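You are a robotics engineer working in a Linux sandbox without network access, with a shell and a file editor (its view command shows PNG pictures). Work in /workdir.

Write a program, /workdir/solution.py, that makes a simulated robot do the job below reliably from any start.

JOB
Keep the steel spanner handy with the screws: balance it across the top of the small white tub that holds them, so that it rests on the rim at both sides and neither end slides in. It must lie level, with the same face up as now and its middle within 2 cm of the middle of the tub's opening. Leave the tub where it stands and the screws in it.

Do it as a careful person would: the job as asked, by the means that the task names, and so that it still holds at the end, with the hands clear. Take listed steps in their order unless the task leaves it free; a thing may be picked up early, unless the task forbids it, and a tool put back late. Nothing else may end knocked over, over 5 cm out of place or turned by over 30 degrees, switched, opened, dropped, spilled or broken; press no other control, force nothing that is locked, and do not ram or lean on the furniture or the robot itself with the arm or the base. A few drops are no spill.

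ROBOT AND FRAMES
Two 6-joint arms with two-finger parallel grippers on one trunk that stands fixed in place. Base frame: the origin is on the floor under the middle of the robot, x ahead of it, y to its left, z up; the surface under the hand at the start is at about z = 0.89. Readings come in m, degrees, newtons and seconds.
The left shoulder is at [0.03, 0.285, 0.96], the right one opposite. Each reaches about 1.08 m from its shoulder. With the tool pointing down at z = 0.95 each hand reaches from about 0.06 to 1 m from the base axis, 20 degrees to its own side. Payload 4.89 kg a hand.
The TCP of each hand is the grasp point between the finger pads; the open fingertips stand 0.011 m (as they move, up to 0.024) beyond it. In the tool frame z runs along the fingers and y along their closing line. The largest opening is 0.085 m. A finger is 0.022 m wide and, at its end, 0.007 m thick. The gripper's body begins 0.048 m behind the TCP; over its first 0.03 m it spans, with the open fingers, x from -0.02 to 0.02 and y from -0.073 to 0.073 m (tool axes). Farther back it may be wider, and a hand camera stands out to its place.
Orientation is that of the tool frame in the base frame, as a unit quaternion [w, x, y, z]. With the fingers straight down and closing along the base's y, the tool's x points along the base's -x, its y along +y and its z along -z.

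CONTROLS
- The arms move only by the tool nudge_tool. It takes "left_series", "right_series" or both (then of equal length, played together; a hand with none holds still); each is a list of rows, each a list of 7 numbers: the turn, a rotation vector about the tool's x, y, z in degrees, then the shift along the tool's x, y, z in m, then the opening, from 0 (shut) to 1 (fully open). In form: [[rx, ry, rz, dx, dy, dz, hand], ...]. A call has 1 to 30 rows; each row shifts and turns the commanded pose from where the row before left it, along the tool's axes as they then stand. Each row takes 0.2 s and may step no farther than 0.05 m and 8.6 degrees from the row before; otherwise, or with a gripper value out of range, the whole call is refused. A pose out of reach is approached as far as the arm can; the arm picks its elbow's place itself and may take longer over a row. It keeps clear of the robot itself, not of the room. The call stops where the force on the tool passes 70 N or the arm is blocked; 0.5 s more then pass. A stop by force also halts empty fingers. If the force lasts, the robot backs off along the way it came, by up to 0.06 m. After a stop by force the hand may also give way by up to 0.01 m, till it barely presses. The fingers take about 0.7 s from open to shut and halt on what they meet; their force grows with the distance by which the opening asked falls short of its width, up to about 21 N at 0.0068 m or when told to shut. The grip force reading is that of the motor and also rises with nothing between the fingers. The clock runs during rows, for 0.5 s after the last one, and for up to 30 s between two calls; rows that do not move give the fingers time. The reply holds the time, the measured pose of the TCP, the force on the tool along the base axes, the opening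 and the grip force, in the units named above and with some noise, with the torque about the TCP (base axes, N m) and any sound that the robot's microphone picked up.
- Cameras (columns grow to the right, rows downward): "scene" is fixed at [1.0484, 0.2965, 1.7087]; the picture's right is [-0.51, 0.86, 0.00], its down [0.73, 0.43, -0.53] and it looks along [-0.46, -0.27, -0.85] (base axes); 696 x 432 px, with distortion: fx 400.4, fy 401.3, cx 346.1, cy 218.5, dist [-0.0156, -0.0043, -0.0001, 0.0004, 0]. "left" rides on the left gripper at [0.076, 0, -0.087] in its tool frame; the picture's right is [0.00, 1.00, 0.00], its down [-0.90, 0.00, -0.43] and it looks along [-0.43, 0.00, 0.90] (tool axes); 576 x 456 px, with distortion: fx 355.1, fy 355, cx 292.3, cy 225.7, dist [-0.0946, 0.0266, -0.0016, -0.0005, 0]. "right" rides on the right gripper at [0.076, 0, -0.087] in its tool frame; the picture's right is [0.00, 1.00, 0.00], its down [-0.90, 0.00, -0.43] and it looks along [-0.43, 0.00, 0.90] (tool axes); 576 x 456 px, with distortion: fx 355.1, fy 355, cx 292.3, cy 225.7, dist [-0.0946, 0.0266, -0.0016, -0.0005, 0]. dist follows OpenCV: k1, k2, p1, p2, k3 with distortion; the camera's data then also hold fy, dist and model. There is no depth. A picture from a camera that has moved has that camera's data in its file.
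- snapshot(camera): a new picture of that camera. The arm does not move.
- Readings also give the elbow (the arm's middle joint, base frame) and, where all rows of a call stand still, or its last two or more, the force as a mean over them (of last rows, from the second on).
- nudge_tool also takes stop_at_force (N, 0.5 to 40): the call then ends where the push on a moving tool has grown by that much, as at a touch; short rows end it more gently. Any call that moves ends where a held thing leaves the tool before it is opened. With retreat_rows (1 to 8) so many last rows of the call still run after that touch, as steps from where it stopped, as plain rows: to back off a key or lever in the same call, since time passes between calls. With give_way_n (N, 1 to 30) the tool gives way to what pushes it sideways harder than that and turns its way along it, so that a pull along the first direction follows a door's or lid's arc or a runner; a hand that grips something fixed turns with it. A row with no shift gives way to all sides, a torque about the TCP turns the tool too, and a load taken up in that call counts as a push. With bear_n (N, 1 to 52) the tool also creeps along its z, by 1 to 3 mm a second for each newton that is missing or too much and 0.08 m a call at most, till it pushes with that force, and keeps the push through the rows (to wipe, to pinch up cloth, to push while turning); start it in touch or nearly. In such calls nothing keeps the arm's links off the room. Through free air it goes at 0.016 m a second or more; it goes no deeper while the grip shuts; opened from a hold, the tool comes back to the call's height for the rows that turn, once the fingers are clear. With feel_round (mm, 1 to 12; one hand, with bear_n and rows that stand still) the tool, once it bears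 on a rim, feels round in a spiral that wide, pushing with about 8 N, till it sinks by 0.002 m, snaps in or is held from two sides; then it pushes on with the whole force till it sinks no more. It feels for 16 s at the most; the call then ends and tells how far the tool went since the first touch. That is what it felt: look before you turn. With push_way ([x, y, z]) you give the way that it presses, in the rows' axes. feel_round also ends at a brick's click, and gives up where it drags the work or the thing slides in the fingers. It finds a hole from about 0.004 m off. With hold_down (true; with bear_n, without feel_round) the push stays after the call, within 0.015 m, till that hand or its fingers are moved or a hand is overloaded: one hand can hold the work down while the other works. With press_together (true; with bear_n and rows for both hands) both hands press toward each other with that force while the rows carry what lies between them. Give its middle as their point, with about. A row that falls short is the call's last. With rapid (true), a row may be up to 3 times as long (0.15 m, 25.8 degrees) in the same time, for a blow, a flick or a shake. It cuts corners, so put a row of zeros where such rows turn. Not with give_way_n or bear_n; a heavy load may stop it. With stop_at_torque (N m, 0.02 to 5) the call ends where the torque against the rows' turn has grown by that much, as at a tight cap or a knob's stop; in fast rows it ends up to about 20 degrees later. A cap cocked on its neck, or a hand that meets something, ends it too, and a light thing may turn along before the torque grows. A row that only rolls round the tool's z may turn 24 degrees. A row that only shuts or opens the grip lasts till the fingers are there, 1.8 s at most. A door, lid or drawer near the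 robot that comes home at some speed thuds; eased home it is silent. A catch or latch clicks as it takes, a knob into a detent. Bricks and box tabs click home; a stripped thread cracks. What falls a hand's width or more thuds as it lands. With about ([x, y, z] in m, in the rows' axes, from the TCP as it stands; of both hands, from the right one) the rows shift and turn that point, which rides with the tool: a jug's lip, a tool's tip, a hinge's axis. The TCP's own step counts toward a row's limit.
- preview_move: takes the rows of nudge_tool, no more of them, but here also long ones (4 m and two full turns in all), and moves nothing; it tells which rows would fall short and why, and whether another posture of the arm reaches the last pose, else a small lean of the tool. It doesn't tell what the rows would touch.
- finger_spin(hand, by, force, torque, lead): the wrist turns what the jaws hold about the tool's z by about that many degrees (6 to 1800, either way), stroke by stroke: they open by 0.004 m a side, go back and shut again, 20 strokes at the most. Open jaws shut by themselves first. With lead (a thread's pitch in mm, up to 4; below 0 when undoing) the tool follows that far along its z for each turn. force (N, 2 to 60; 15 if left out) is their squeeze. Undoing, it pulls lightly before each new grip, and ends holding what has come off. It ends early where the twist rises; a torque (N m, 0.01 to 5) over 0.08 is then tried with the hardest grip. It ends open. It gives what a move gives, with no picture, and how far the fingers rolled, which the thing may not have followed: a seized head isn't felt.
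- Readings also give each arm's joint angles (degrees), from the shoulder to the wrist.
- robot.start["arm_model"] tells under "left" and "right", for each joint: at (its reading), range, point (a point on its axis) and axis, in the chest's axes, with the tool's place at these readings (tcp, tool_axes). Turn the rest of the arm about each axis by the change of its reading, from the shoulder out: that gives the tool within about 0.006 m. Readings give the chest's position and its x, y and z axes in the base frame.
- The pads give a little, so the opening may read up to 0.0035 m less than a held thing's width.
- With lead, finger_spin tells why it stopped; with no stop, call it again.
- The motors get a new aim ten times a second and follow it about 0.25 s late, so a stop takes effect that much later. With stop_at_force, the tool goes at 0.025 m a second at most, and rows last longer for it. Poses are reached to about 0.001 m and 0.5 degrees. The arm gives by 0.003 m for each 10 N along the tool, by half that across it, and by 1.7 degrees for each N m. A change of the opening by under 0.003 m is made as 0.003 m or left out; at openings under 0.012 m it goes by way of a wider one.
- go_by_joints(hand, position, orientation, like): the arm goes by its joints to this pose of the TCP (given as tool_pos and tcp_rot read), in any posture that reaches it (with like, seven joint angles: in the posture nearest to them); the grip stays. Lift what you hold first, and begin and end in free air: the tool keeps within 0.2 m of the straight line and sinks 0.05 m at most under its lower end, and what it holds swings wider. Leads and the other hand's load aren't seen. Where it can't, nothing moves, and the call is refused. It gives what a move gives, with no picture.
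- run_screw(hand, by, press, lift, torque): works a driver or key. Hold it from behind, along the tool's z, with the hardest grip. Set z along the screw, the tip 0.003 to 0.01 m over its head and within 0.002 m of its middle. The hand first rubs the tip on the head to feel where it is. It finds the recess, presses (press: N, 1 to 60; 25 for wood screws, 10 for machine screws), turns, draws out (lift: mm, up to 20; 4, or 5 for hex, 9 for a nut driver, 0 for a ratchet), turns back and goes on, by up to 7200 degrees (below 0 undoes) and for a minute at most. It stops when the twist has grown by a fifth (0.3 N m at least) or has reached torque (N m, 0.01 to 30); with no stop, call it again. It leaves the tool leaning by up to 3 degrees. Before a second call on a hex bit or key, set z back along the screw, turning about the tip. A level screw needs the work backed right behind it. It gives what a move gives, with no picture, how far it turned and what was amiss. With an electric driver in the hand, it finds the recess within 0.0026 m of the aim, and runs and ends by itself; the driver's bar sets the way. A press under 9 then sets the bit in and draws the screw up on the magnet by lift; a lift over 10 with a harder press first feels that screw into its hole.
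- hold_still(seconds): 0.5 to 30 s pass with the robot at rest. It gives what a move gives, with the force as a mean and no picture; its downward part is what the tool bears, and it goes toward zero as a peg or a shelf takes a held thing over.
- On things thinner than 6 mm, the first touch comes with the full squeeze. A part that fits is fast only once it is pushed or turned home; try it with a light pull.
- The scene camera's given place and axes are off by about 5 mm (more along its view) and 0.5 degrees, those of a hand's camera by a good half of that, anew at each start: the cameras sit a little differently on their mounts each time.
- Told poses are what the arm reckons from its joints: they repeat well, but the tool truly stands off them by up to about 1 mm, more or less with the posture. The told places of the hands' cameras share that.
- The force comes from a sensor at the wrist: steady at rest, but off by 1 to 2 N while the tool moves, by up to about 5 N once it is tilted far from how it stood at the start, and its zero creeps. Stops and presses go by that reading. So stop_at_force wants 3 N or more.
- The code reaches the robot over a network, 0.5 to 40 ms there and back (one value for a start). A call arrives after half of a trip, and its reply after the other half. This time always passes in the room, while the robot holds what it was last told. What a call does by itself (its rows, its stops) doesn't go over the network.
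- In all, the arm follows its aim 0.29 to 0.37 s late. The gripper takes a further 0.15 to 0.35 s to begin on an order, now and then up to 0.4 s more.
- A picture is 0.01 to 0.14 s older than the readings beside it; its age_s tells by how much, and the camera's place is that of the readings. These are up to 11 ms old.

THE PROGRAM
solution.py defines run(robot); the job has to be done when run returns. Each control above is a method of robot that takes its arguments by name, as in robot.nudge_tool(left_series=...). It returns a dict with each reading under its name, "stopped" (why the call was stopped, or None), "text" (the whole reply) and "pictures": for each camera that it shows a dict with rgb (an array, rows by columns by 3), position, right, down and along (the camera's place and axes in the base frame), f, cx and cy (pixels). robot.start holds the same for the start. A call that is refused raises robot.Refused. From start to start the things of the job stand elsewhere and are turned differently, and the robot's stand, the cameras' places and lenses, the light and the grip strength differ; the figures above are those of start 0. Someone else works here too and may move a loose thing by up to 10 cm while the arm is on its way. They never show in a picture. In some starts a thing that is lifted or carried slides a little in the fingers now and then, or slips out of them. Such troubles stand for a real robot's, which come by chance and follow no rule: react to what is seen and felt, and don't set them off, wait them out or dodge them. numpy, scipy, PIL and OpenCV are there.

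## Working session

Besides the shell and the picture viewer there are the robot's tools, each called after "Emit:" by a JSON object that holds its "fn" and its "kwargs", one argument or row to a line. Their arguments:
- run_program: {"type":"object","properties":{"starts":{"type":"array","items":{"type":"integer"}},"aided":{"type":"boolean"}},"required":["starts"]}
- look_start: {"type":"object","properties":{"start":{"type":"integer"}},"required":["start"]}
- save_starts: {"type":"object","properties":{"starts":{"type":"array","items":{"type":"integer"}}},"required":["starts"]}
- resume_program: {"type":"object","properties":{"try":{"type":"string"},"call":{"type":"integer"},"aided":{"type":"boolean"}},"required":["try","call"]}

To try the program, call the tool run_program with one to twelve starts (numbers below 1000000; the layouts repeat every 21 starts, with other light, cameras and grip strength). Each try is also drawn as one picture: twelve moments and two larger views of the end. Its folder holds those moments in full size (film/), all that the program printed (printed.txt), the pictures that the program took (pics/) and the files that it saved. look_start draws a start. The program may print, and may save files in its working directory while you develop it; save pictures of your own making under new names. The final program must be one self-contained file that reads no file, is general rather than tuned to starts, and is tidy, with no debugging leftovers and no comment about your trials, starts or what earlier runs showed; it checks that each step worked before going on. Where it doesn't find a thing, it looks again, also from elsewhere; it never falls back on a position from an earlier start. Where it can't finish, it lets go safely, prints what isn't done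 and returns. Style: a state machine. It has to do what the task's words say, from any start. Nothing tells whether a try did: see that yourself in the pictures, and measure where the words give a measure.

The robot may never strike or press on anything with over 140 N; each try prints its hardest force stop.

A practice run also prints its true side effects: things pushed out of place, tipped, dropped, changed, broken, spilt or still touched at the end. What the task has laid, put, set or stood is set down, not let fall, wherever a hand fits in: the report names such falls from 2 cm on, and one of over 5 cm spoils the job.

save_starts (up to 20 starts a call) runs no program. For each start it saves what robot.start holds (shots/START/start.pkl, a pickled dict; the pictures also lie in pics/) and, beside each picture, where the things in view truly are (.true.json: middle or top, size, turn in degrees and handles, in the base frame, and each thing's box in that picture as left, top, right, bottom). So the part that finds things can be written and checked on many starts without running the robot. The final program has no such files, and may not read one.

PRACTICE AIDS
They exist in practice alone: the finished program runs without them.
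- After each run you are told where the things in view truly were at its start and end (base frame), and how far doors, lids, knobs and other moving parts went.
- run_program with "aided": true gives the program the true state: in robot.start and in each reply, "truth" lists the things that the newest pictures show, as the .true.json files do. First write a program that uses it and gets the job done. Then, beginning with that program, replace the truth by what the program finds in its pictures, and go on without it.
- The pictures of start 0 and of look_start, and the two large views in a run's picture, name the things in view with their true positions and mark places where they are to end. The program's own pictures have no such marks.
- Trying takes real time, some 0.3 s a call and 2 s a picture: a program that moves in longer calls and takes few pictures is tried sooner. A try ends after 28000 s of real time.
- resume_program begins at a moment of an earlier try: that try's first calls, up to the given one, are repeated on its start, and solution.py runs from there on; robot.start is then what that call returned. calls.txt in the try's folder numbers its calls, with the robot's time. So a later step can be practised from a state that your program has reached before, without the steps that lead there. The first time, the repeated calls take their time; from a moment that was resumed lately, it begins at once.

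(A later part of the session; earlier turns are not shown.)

Emit:
{"fn": "run_program", "kwargs": {
  "starts": [112,113,114,115,116,117,118,119,120,121,122,123],
  "aided": false
}}

```text
start 112: the program ran to its end; ended at 91 s after 53 calls; force stops 0; side effects: none; picture: runs/018_start112/film.png
truly, at the start (base frame, m): spanner middle [0.706, -0.243, 0.894], turned 90.0 degrees; screw tub middle [0.794, 0.082, 0.912], turned 100.0 degrees; thumbscrew middle [0.812, 0.127, 0.902], turned 100.0 degrees; thumbscrew middle [0.818, 0.101, 0.902], turned 99.0 degrees; thumbscrew middle [0.8, 0.04, 0.902], turned 103.0 degrees; thumbscrew middle [0.823, 0.072, 0.902], turned 98.0 degrees; thumbscrew middle [0.826, 0.047, 0.902], turned 98.0 degrees
truly, at the end (base frame, m): spanner middle [0.795, 0.081, 0.937], turned -169.0 degrees; screw tub middle [0.794, 0.082, 0.912], turned 100.0 degrees; laptop memory module middle [0.67, 0.65, 0.892], turned 20.0 degrees
truly, parts that move: first pine bench laptop power button slides from 0 (shut) to 2 (open) mm: -0 at the start, -0 to -0 on the way, -0 at the end; first pine bench laptop lid turns from 0 (shut) to 130 (open) degrees: 108 at the start, 108 to 108 on the way, 108 at the end
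carry: stopped in row 9 (right hand): the held thing left the tool; the commanded pose is now the measured one
Done: the spanner lies across the tub, 0 mm from its middle.

start 113: the program ran to its end; ended at 63 s after 34 calls; force stops 0; side effects: none; picture: runs/018_start113/film.png
truly, at the start (base frame, m): spanner middle [0.616, -0.092, 0.894], turned 90.0 degrees; screw tub middle [0.665, 0.179, 0.912], turned 46.0 degrees; thumbscrew middle [0.635, 0.15, 0.902], turned 49.0 degrees; thumbscrew middle [0.656, 0.132, 0.902], turned 44.0 degrees; thumbscrew middle [0.674, 0.15, 0.902], turned 43.0 degrees; thumbscrew middle [0.695, 0.171, 0.902], turned 45.0 degrees; thumbscrew middle [0.712, 0.191, 0.902], turned 46.0 degrees
truly, at the end (base frame, m): spanner middle [0.665, 0.178, 0.937], turned 136.0 degrees; screw tub middle [0.665, 0.179, 0.912], turned 46.0 degrees; thumbscrew middle [0.635, 0.15, 0.902], turned 49.0 degrees; thumbscrew middle [0.674, 0.15, 0.902], turned 43.0 degrees; thumbscrew middle [0.712, 0.191, 0.902], turned 46.0 degrees; thumbscrew middle [0.695, 0.171, 0.902], turned 45.0 degrees; thumbscrew middle [0.656, 0.132, 0.902], turned 44.0 degrees
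truly, parts that move: first pine bench laptop power button slides from 0 (shut) to 2 (open) mm: -0 at the start, -0 to -0 on the way, -0 at the end; first pine bench laptop lid turns from 0 (shut) to 130 (open) degrees: 108 at the start, 108 to 108 on the way, 108 at the end
Done: the spanner lies across the tub, 1 mm from its middle.

start 114: the program ran to its end; ended at 74 s after 45 calls; force stops 0; side effects: none; picture: runs/018_start114/film.png
truly, at the start (base frame, m): spanner middle [0.773, -0.136, 0.894], turned 90.0 degrees; screw tub middle [0.842, 0.134, 0.912], turned 100.0 degrees; thumbscrew middle [0.86, 0.179, 0.902], turned 100.0 degrees; laptop middle [0.82, 0.45, 0.899], turned -93.0 degrees; thumbscrew middle [0.866, 0.153, 0.902], turned 100.0 degrees; thumbscrew middle [0.849, 0.092, 0.902], turned 103.0 degrees
truly, at the end (base frame, m): spanner middle [0.842, 0.133, 0.937], turned -169.0 degrees; screw tub middle [0.842, 0.134, 0.912], turned 100.0 degrees; laptop memory module middle [0.62, 0.7, 0.892], turned 20.0 degrees
truly, parts that move: first pine bench laptop power button slides from 0 (shut) to 2 (open) mm: -0 at the start, -0 to -0 on the way, -0 at the end; first pine bench laptop lid turns from 0 (shut) to 130 (open) degrees: 108 at the start, 108 to 108 on the way, 108 at the end
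Done: the spanner lies across the tub, 0 mm from its middle.

start 115: the program ran to its end; ended at 48 s after 29 calls; force stops 0; side effects: none; picture: runs/018_start115/film.png
truly, at the start (base frame, m): spanner middle [0.797, -0.046, 0.894], turned 90.0 degrees; screw tub middle [0.818, 0.139, 0.912], turned 67.0 degrees; laptop middle [0.87, 0.45, 0.899], turned -93.0 degrees; thumbscrew middle [0.801, 0.1, 0.902], turned 70.0 degrees; thumbscrew middle [0.857, 0.168, 0.902], turned 68.0 degrees; thumbscrew middle [0.849, 0.142, 0.902], turned 67.0 degrees; thumbscrew middle [0.837, 0.115, 0.902], turned 65.0 degrees; thumbscrew middle [0.826, 0.092, 0.902], turned 65.0 degrees
truly, at the end (base frame, m): spanner middle [0.818, 0.138, 0.937], turned 158.0 degrees; screw tub middle [0.818, 0.139, 0.912], turned 67.0 degrees
truly, parts that move: first pine bench laptop power button slides from 0 (shut) to 2 (open) mm: -0 at the start, -0 to -0 on the way, -0 at the end; first pine bench laptop lid turns from 0 (shut) to 130 (open) degrees: 108 at the start, 108 to 108 on the way, 108 at the end
Done: the spanner lies across the tub, 0 mm from its middle.

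start 116: the program ran to its end; ended at 47 s after 29 calls; force stops 0; side effects: none; picture: runs/018_start116/film.png
truly, at the start (base frame, m): spanner middle [0.729, -0.018, 0.894], turned 90.0 degrees; screw tub middle [0.916, 0.137, 0.912], turned -178.0 degrees; thumbscrew middle [0.873, 0.161, 0.902], turned -178.0 degrees; thumbscrew middle [0.9, 0.164, 0.902], turned -178.0 degrees
truly, at the end (base frame, m): spanner middle [0.915, 0.137, 0.937], turned 93.0 degrees; screw tub middle [0.916, 0.137, 0.912], turned -178.0 degrees
truly, parts that move: first pine bench laptop power button slides from 0 (shut) to 2 (open) mm: -0 at the start, -0 to -0 on the way, -0 at the end; first pine bench laptop lid turns from 0 (shut) to 130 (open) degrees: 108 at the start, 108 to 108 on the way, 108 at the end
Done: the spanner lies across the tub, 1 mm from its middle.

start 117: the program ran to its end; ended at 97 s after 55 calls; force stops 0; side effects: none; picture: runs/018_start117/film.png
truly, at the start (base frame, m): spanner middle [0.869, -0.151, 0.894], turned 90.0 degrees; screw tub middle [0.889, 0.068, 0.912], turned -65.0 degrees; thumbscrew middle [0.849, 0.093, 0.902], turned -67.0 degrees
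truly, at the end (base frame, m): spanner middle [0.889, 0.067, 0.937], turned -154.0 degrees; screw tub middle [0.889, 0.068, 0.912], turned -65.0 degrees
truly, parts that move: first pine bench laptop power button slides from 0 (shut) to 2 (open) mm: -0 at the start, -0 to -0 on the way, -0 at the end; first pine bench laptop lid turns from 0 (shut) to 130 (open) degrees: 108 at the start, 108 to 108 on the way, 108 at the end
Done: the spanner lies across the tub, 1 mm from its middle.

start 118: the program ran to its end; ended at 53 s after 29 calls; force stops 0; side effects: none; picture: runs/018_start118/film.png
truly, at the start (base frame, m): spanner middle [0.654, 0.015, 0.894], turned 90.0 degrees; screw tub middle [0.759, 0.122, 0.912], turned 72.0 degrees; thumbscrew middle [0.745, 0.082, 0.902], turned 74.0 degrees; thumbscrew middle [0.771, 0.076, 0.902], turned 70.0 degrees; thumbscrew middle [0.78, 0.1, 0.902], turned 69.0 degrees; thumbscrew middle [0.796, 0.153, 0.902], turned 72.0 degrees; thumbscrew middle [0.79, 0.127, 0.902], turned 71.0 degrees
truly, at the end (base frame, m): spanner middle [0.758, 0.121, 0.937], turned 162.0 degrees; screw tub middle [0.759, 0.122, 0.912], turned 72.0 degrees
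truly, parts that move: first pine bench laptop power button slides from 0 (shut) to 2 (open) mm: -0 at the start, -0 to -0 on the way, -0 at the end; first pine bench laptop lid turns from 0 (shut) to 130 (open) degrees: 108 at the start, 108 to 108 on the way, 108 at the end
Done: the spanner lies across the tub, 0 mm from its middle.

start 119: the program ran to its end; ended at 46 s after 29 calls; force stops 0; side effects: none; picture: runs/018_start119/film.png
truly, at the start (base frame, m): spanner middle [0.635, -0.028, 0.894], turned 90.0 degrees; screw tub middle [0.814, 0.008, 0.912], turned -21.0 degrees; thumbscrew middle [0.775, 0.024, 0.902], turned -18.0 degrees; thumbscrew middle [0.768, -0.002, 0.902], turned -23.0 degrees; thumbscrew middle [0.791, -0.012, 0.902], turned -23.0 degrees; thumbscrew middle [0.818, -0.023, 0.902], turned -21.0 degrees; laptop middle [0.87, 0.4, 0.899], turned -93.0 degrees
truly, at the end (base frame, m): spanner middle [0.812, 0.008, 0.937], turned 70.0 degrees; screw tub middle [0.814, 0.008, 0.912], turned -21.0 degrees; laptop memory module middle [0.67, 0.65, 0.892], turned 20.0 degrees
truly, parts that move: first pine bench laptop power button slides from 0 (shut) to 2 (open) mm: -0 at the start, -0 to -0 on the way, -0 at the end
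Done: the spanner lies across the tub, 1 mm from its middle.

start 120: the program ran to its end; ended at 45 s after 29 calls; force stops 0; side effects: none; picture: runs/018_start120/film.png
truly, at the start (base frame, m): spanner middle [0.598, -0.224, 0.894], turned 90.0 degrees; screw tub middle [0.784, -0.066, 0.912], turned 19.0 degrees; thumbscrew middle [0.755, -0.103, 0.902], turned 17.0 degrees; thumbscrew middle [0.744, -0.079, 0.902], turned 22.0 degrees; thumbscrew middle [0.779, -0.096, 0.902], turned 17.0 degrees; thumbscrew middle [0.807, -0.087, 0.902], turned 18.0 degrees
truly, at the end (base frame, m): spanner middle [0.783, -0.066, 0.937], turned 110.0 degrees; screw tub middle [0.784, -0.066, 0.912], turned 19.0 degrees
Done: the spanner lies across the tub, 2 mm from its middle.

start 121: the program ran to its end; ended at 46 s after 29 calls; force stops 0; side effects: none; picture: runs/018_start121/film.png
truly, at the start (base frame, m): spanner middle [0.754, -0.158, 0.894], turned 90.0 degrees; screw tub middle [0.878, -0.047, 0.912], turned -96.0 degrees; thumbscrew middle [0.857, -0.005, 0.902], turned -98.0 degrees; first pine bench laptop power button middle [0.906, 0.27, 0.909], slid to -0.0 (shut 0.0, open 0.002); thumbscrew middle [0.853, -0.03, 0.902], turned -99.0 degrees
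truly, at the end (base frame, m): spanner middle [0.877, -0.049, 0.937], turned 175.0 degrees; screw tub middle [0.878, -0.047, 0.912], turned -96.0 degrees
truly, parts that move: first pine bench laptop power button slides from 0 (shut) to 2 (open) mm: -0 at the start, -0 to -0 on the way, -0 at the end
Done: the spanner lies across the tub, 0 mm from its middle.

start 122: the program ran to its end; ended at 48 s after 29 calls; force stops 0; side effects: none; picture: runs/018_start122/film.png
truly, at the start (base frame, m): spanner middle [0.784, -0.26, 0.894], turned 90.0 degrees; screw tub middle [0.838, -0.079, 0.912], turned 166.0 degrees; thumbscrew middle [0.804, -0.044, 0.902], turned 166.0 degrees; thumbscrew middle [0.83, -0.049, 0.902], turned 165.0 degrees; thumbscrew middle [0.859, -0.057, 0.902], turned 163.0 degrees; thumbscrew middle [0.883, -0.064, 0.902], turned 164.0 degrees; thumbscrew middle [0.879, -0.09, 0.902], turned 168.0 degrees
truly, at the end (base frame, m): spanner middle [0.836, -0.079, 0.937], turned 76.0 degrees; screw tub middle [0.838, -0.079, 0.912], turned 165.0 degrees; laptop memory module middle [0.67, 0.65, 0.892], turned 20.0 degrees
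truly, parts that move: first pine bench laptop power button slides from 0 (shut) to 2 (open) mm: -0 at the start, -0 to -0 on the way, -0 at the end
Done: the spanner lies across the tub, 0 mm from its middle.

start 123: the program ran to its end; ended at 46 s after 29 calls; force stops 0; side effects: none; picture: runs/018_start123/film.png
truly, at the start (base frame, m): spanner middle [0.656, -0.09, 0.894], turned 90.0 degrees; screw tub middle [0.698, 0.099, 0.912], turned 164.0 degrees; thumbscrew middle [0.665, 0.135, 0.902], turned 164.0 degrees; thumbscrew middle [0.691, 0.129, 0.902], turned 164.0 degrees; thumbscrew middle [0.719, 0.121, 0.902], turned 162.0 degrees; thumbscrew middle [0.743, 0.113, 0.902], turned 162.0 degrees; thumbscrew middle [0.738, 0.087, 0.902], turned 167.0 degrees
truly, at the end (base frame, m): spanner middle [0.696, 0.099, 0.937], turned 75.0 degrees; screw tub middle [0.698, 0.099, 0.912], turned 164.0 degrees
Done: the spanner lies across the tub, 1 mm from its middle.
```

```bash
cd /workdir; ls runs/018_start112/pics runs/018_start115/pics; cat runs/018_start112/calls.txt | cut -c1-160 | head -60
```

```text
runs/018_start112/pics:
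000_left.json
000_left.png
000_right.json
000_right.png
000_scene.json
000_scene.png
001_scene.json
001_scene.png
006_right.json
006_right.png
012_right.json
012_right.png
019_right.json
019_right.png
030_right.json
030_right.png
036_left.json
036_left.png
042_left.json
042_left.png
049_left.json
049_left.png
054_left.json
054_left.png
064_left.json
064_left.png

runs/018_start115/pics:
000_left.json
000_left.png
000_right.json
000_right.png
000_scene.json
000_scene.png
001_scene.json
001_scene.png
006_left.json
006_left.png
012_left.json
012_left.png
019_left.json
019_left.png
024_left.json
024_left.png
034_left.json
034_left.png
1 0.1 s snapshot
2 4.8 s nudge_tool
3 7.8 s nudge_tool
4 8.9 s nudge_tool
5 8.9 s snapshot
6 11.2 s nudge_tool
7 12.4 s nudge_tool
8 14.9 s nudge_tool
9 15.9 s nudge_tool
10 15.9 s snapshot
11 17.4 s nudge_tool
12 21.4 s nudge_tool
13 22.2 s nudge_tool
14 24.1 s nudge_tool
15 25.1 s nudge_tool
16 25.1 s snapshot
17 27.2 s nudge_tool
18 29.4 s nudge_tool
19 30.7 s nudge_tool
20 32.6 s nudge_tool
21 33.4 s nudge_tool
22 34.3 s nudge_tool
23 36.2 s nudge_tool
24 37.2 s nudge_tool
25 37.2 s snapshot
26 41.5 s nudge_tool
27 45.9 s nudge_tool
28 47.0 s nudge_tool
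29 47.0 s snapshot
30 49.3 s nudge_tool
31 50.6 s nudge_tool
32 53.2 s nudge_tool
33 54.3 s nudge_tool
34 54.3 s snapshot
35 55.6 s nudge_tool
36 59.2 s nudge_tool
37 60.0 s nudge_tool
38 61.7 s nudge_tool
39 62.8 s nudge_tool
40 62.8 s snapshot
41 64.8 s nudge_tool
42 67.8 s nudge_tool
43 68.9 s nudge_tool
44 68.9 s snapshot
45 70.7 s nudge_tool
46 73.3 s nudge_tool
47 74.9 s nudge_tool
48 75.8 s nudge_tool
49 76.7 s nudge_tool
50 78.3 s nudge_tool
51 79.4 s nudge_tool
52 79.4 s snapshot
53 91.1 s nudge_tool
```

View /workdir/runs/018_start112/film.png

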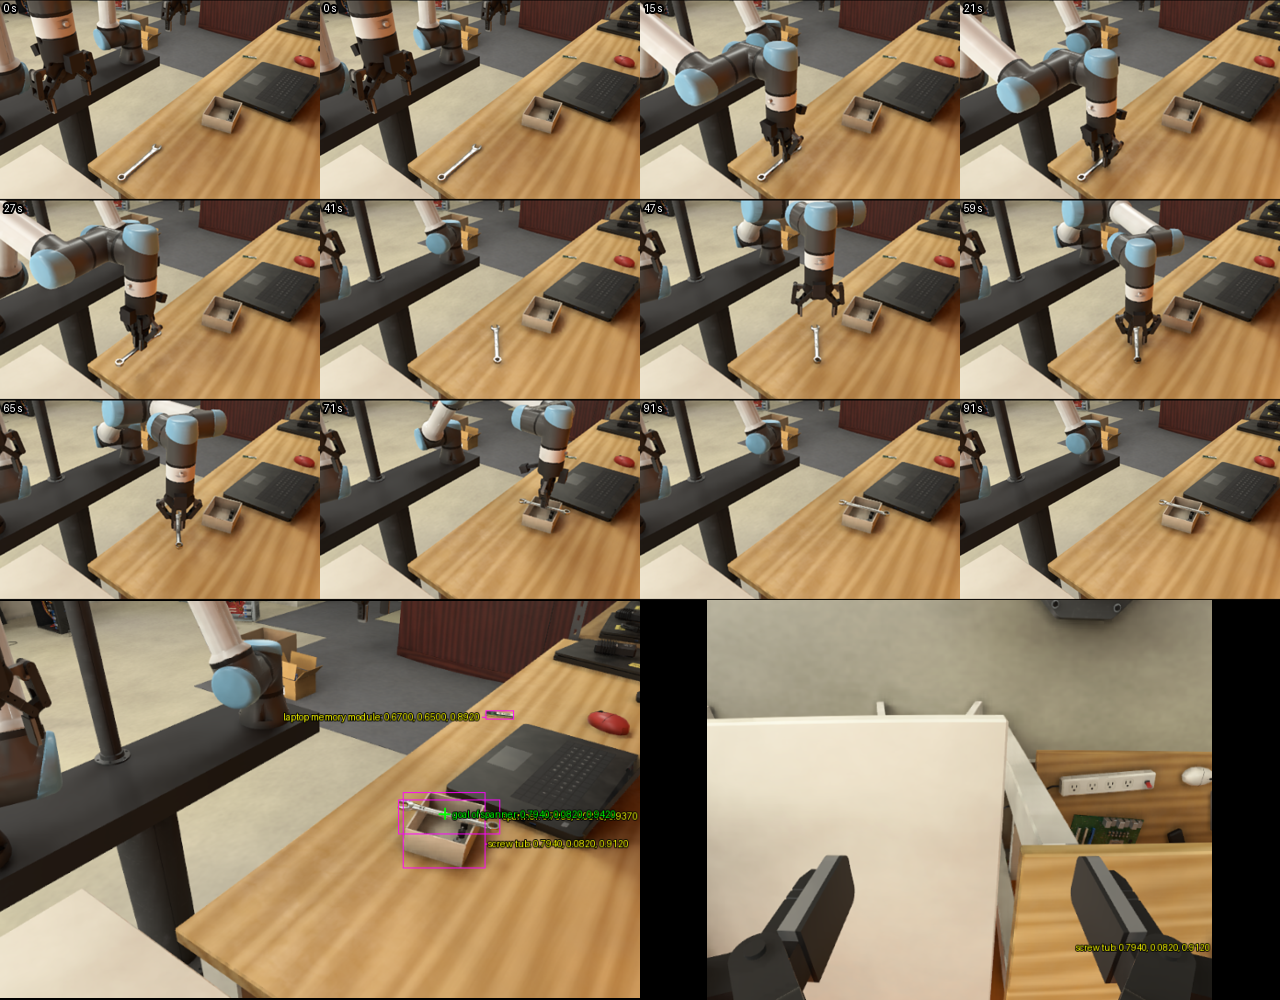

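```bash
cd /workdir; mkdir -p dev/out; cat > dev/sheet_final.py <<'EOF'
import glob, os, sys
from PIL import Image, ImageDraw
for run in ("017", "018"):
    dirs = sorted(glob.glob(f"runs/{run}_start*"))
    W, H = 330, 262
    sheet = Image.new("RGB", (6 * W, 4 * H))
    for i, d in enumerate(dirs):
        pics = sorted(p for p in glob.glob(d + "/pics/*.png") if "scene" not in p and "/000_" not in p)
        for j, p in enumerate((pics[0], pics[-1])):
            im = Image.open(p).convert("RGB").crop((90, 20, 490, 338)).resize((W, H), Image.LANCZOS)
            ImageDraw.Draw(im).text((4, 4), f"{d[-3:]} {'first' if j == 0 else 'last'}", fill=(255, 255, 0))
            sheet.paste(im, ((2 * (i % 3) + j) * W, (i // 3) * H))
    sheet.save(f"dev/out/final_sheet_{run}.png")
EOF
python3 dev/sheet_final.py; ls dev/out/final_sheet*
```

```text
dev/out/final_sheet_017.png
dev/out/final_sheet_018.png
```

View /workdir/dev/out/final_sheet_018.png

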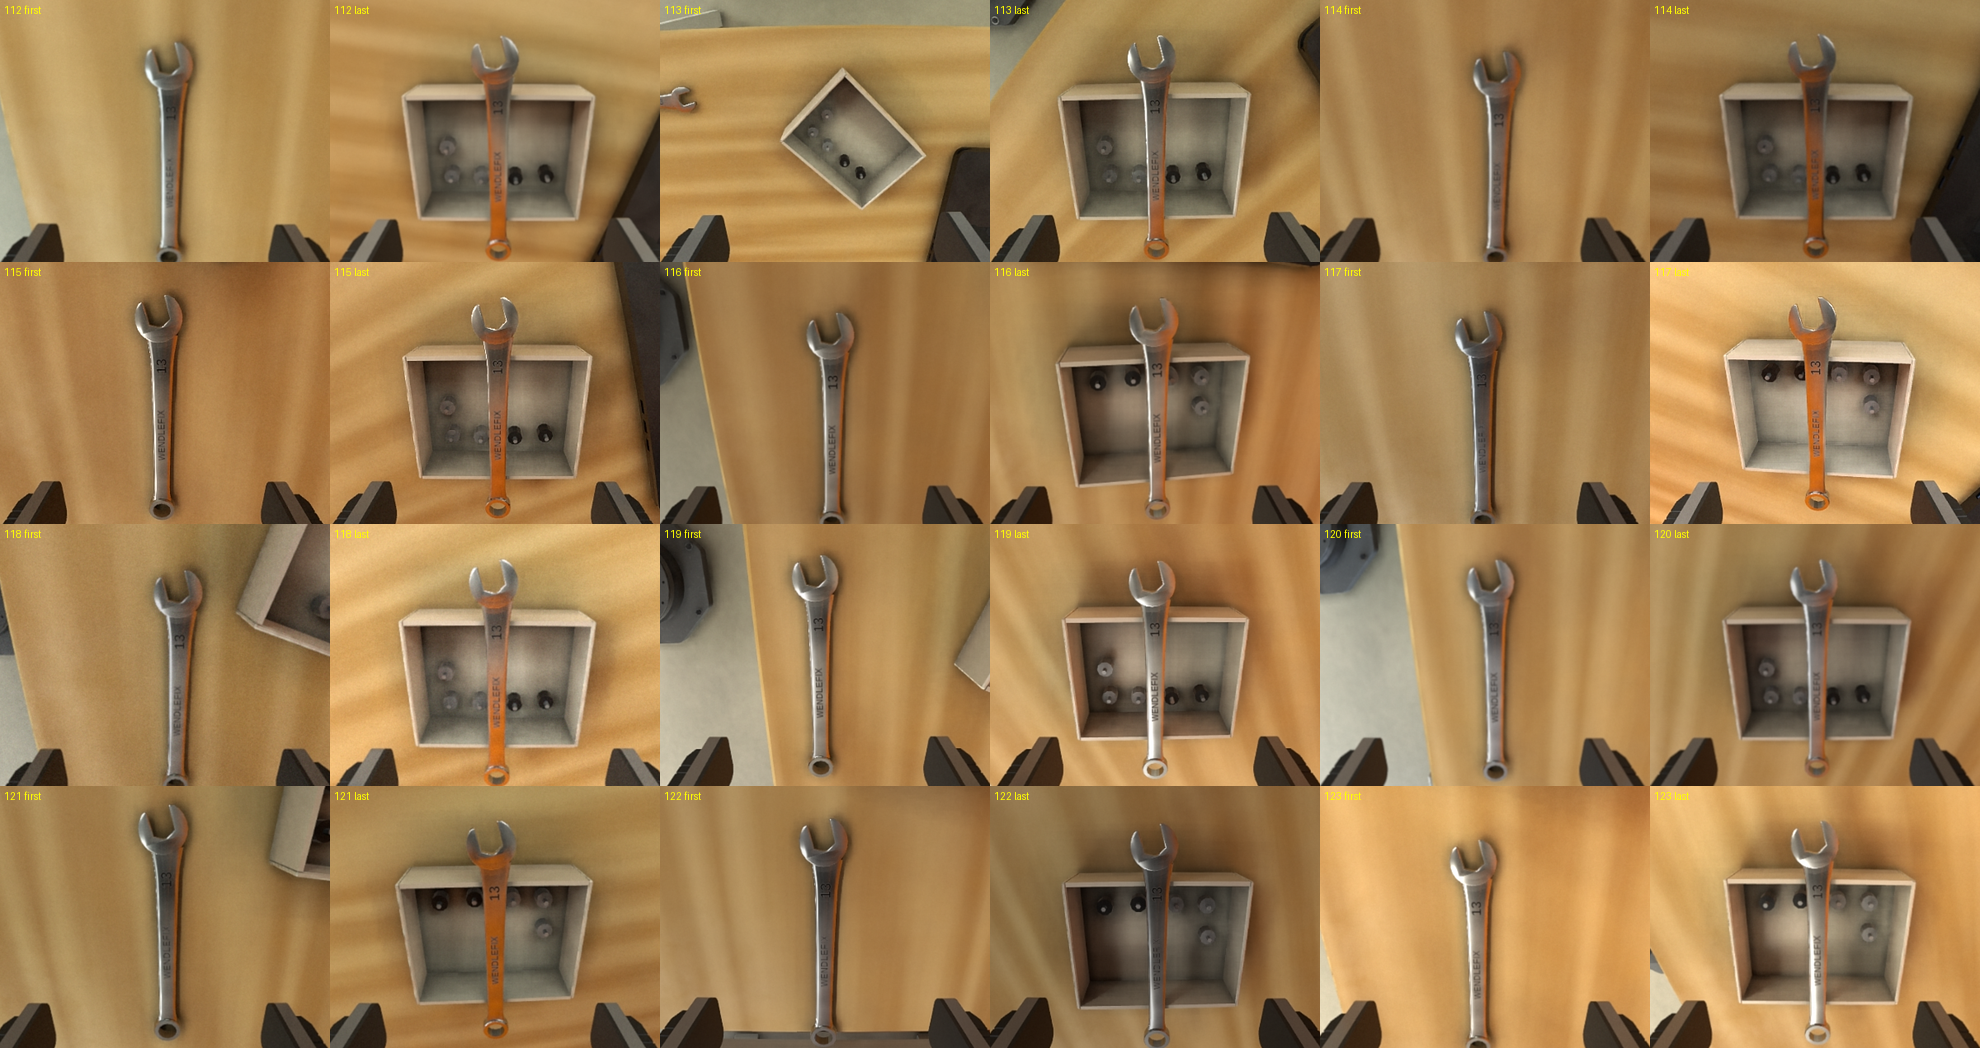

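View /workdir/dev/out/final_sheet_017.png

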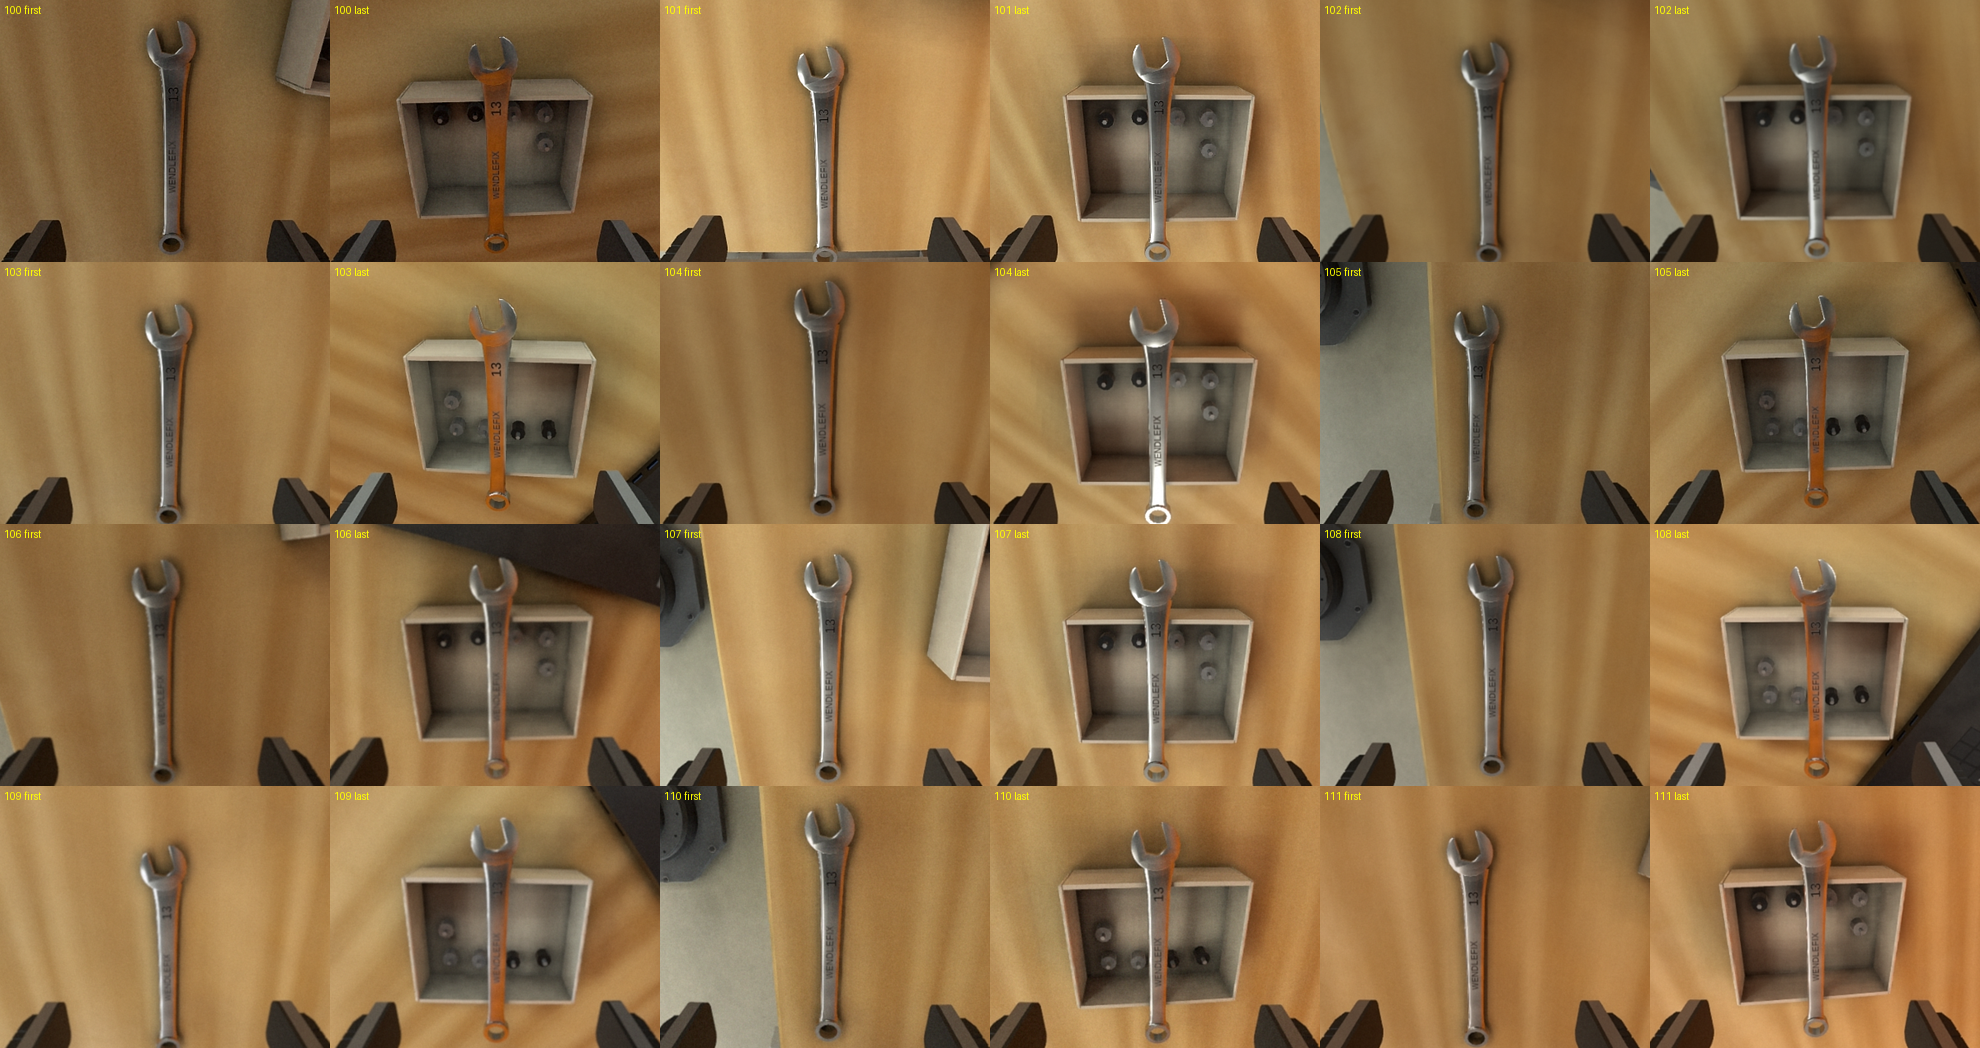

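```bash
cd /workdir; cat > dev/sheet_extra.py <<'EOF'
import glob, os, sys
from PIL import Image, ImageDraw
names = sys.argv[2:]
W, H = 190, 150
rows = []
for n in names:
    d = glob.glob(f"runs/01[789]_start{n}")[0]
    rows.append((n, sorted(p for p in glob.glob(d + "/pics/*.png") if "/000_" not in p)))
sheet = Image.new("RGB", (W * max(len(p) for _, p in rows), H * len(rows)))
for r, (n, pics) in enumerate(rows):
    for c, p in enumerate(pics):
        im = Image.open(p).convert("RGB").resize((W, H), Image.LANCZOS)
        ImageDraw.Draw(im).text((3, 3), f"{n} {os.path.basename(p)[:-4]}", fill=(255, 255, 0))
        sheet.paste(im, (c * W, r * H))
sheet.save(sys.argv[1])
EOF
python3 dev/sheet_extra.py dev/out/extra_a.png 103 104 105 106 109 110 113 114 117
```

```text
(no output)
```

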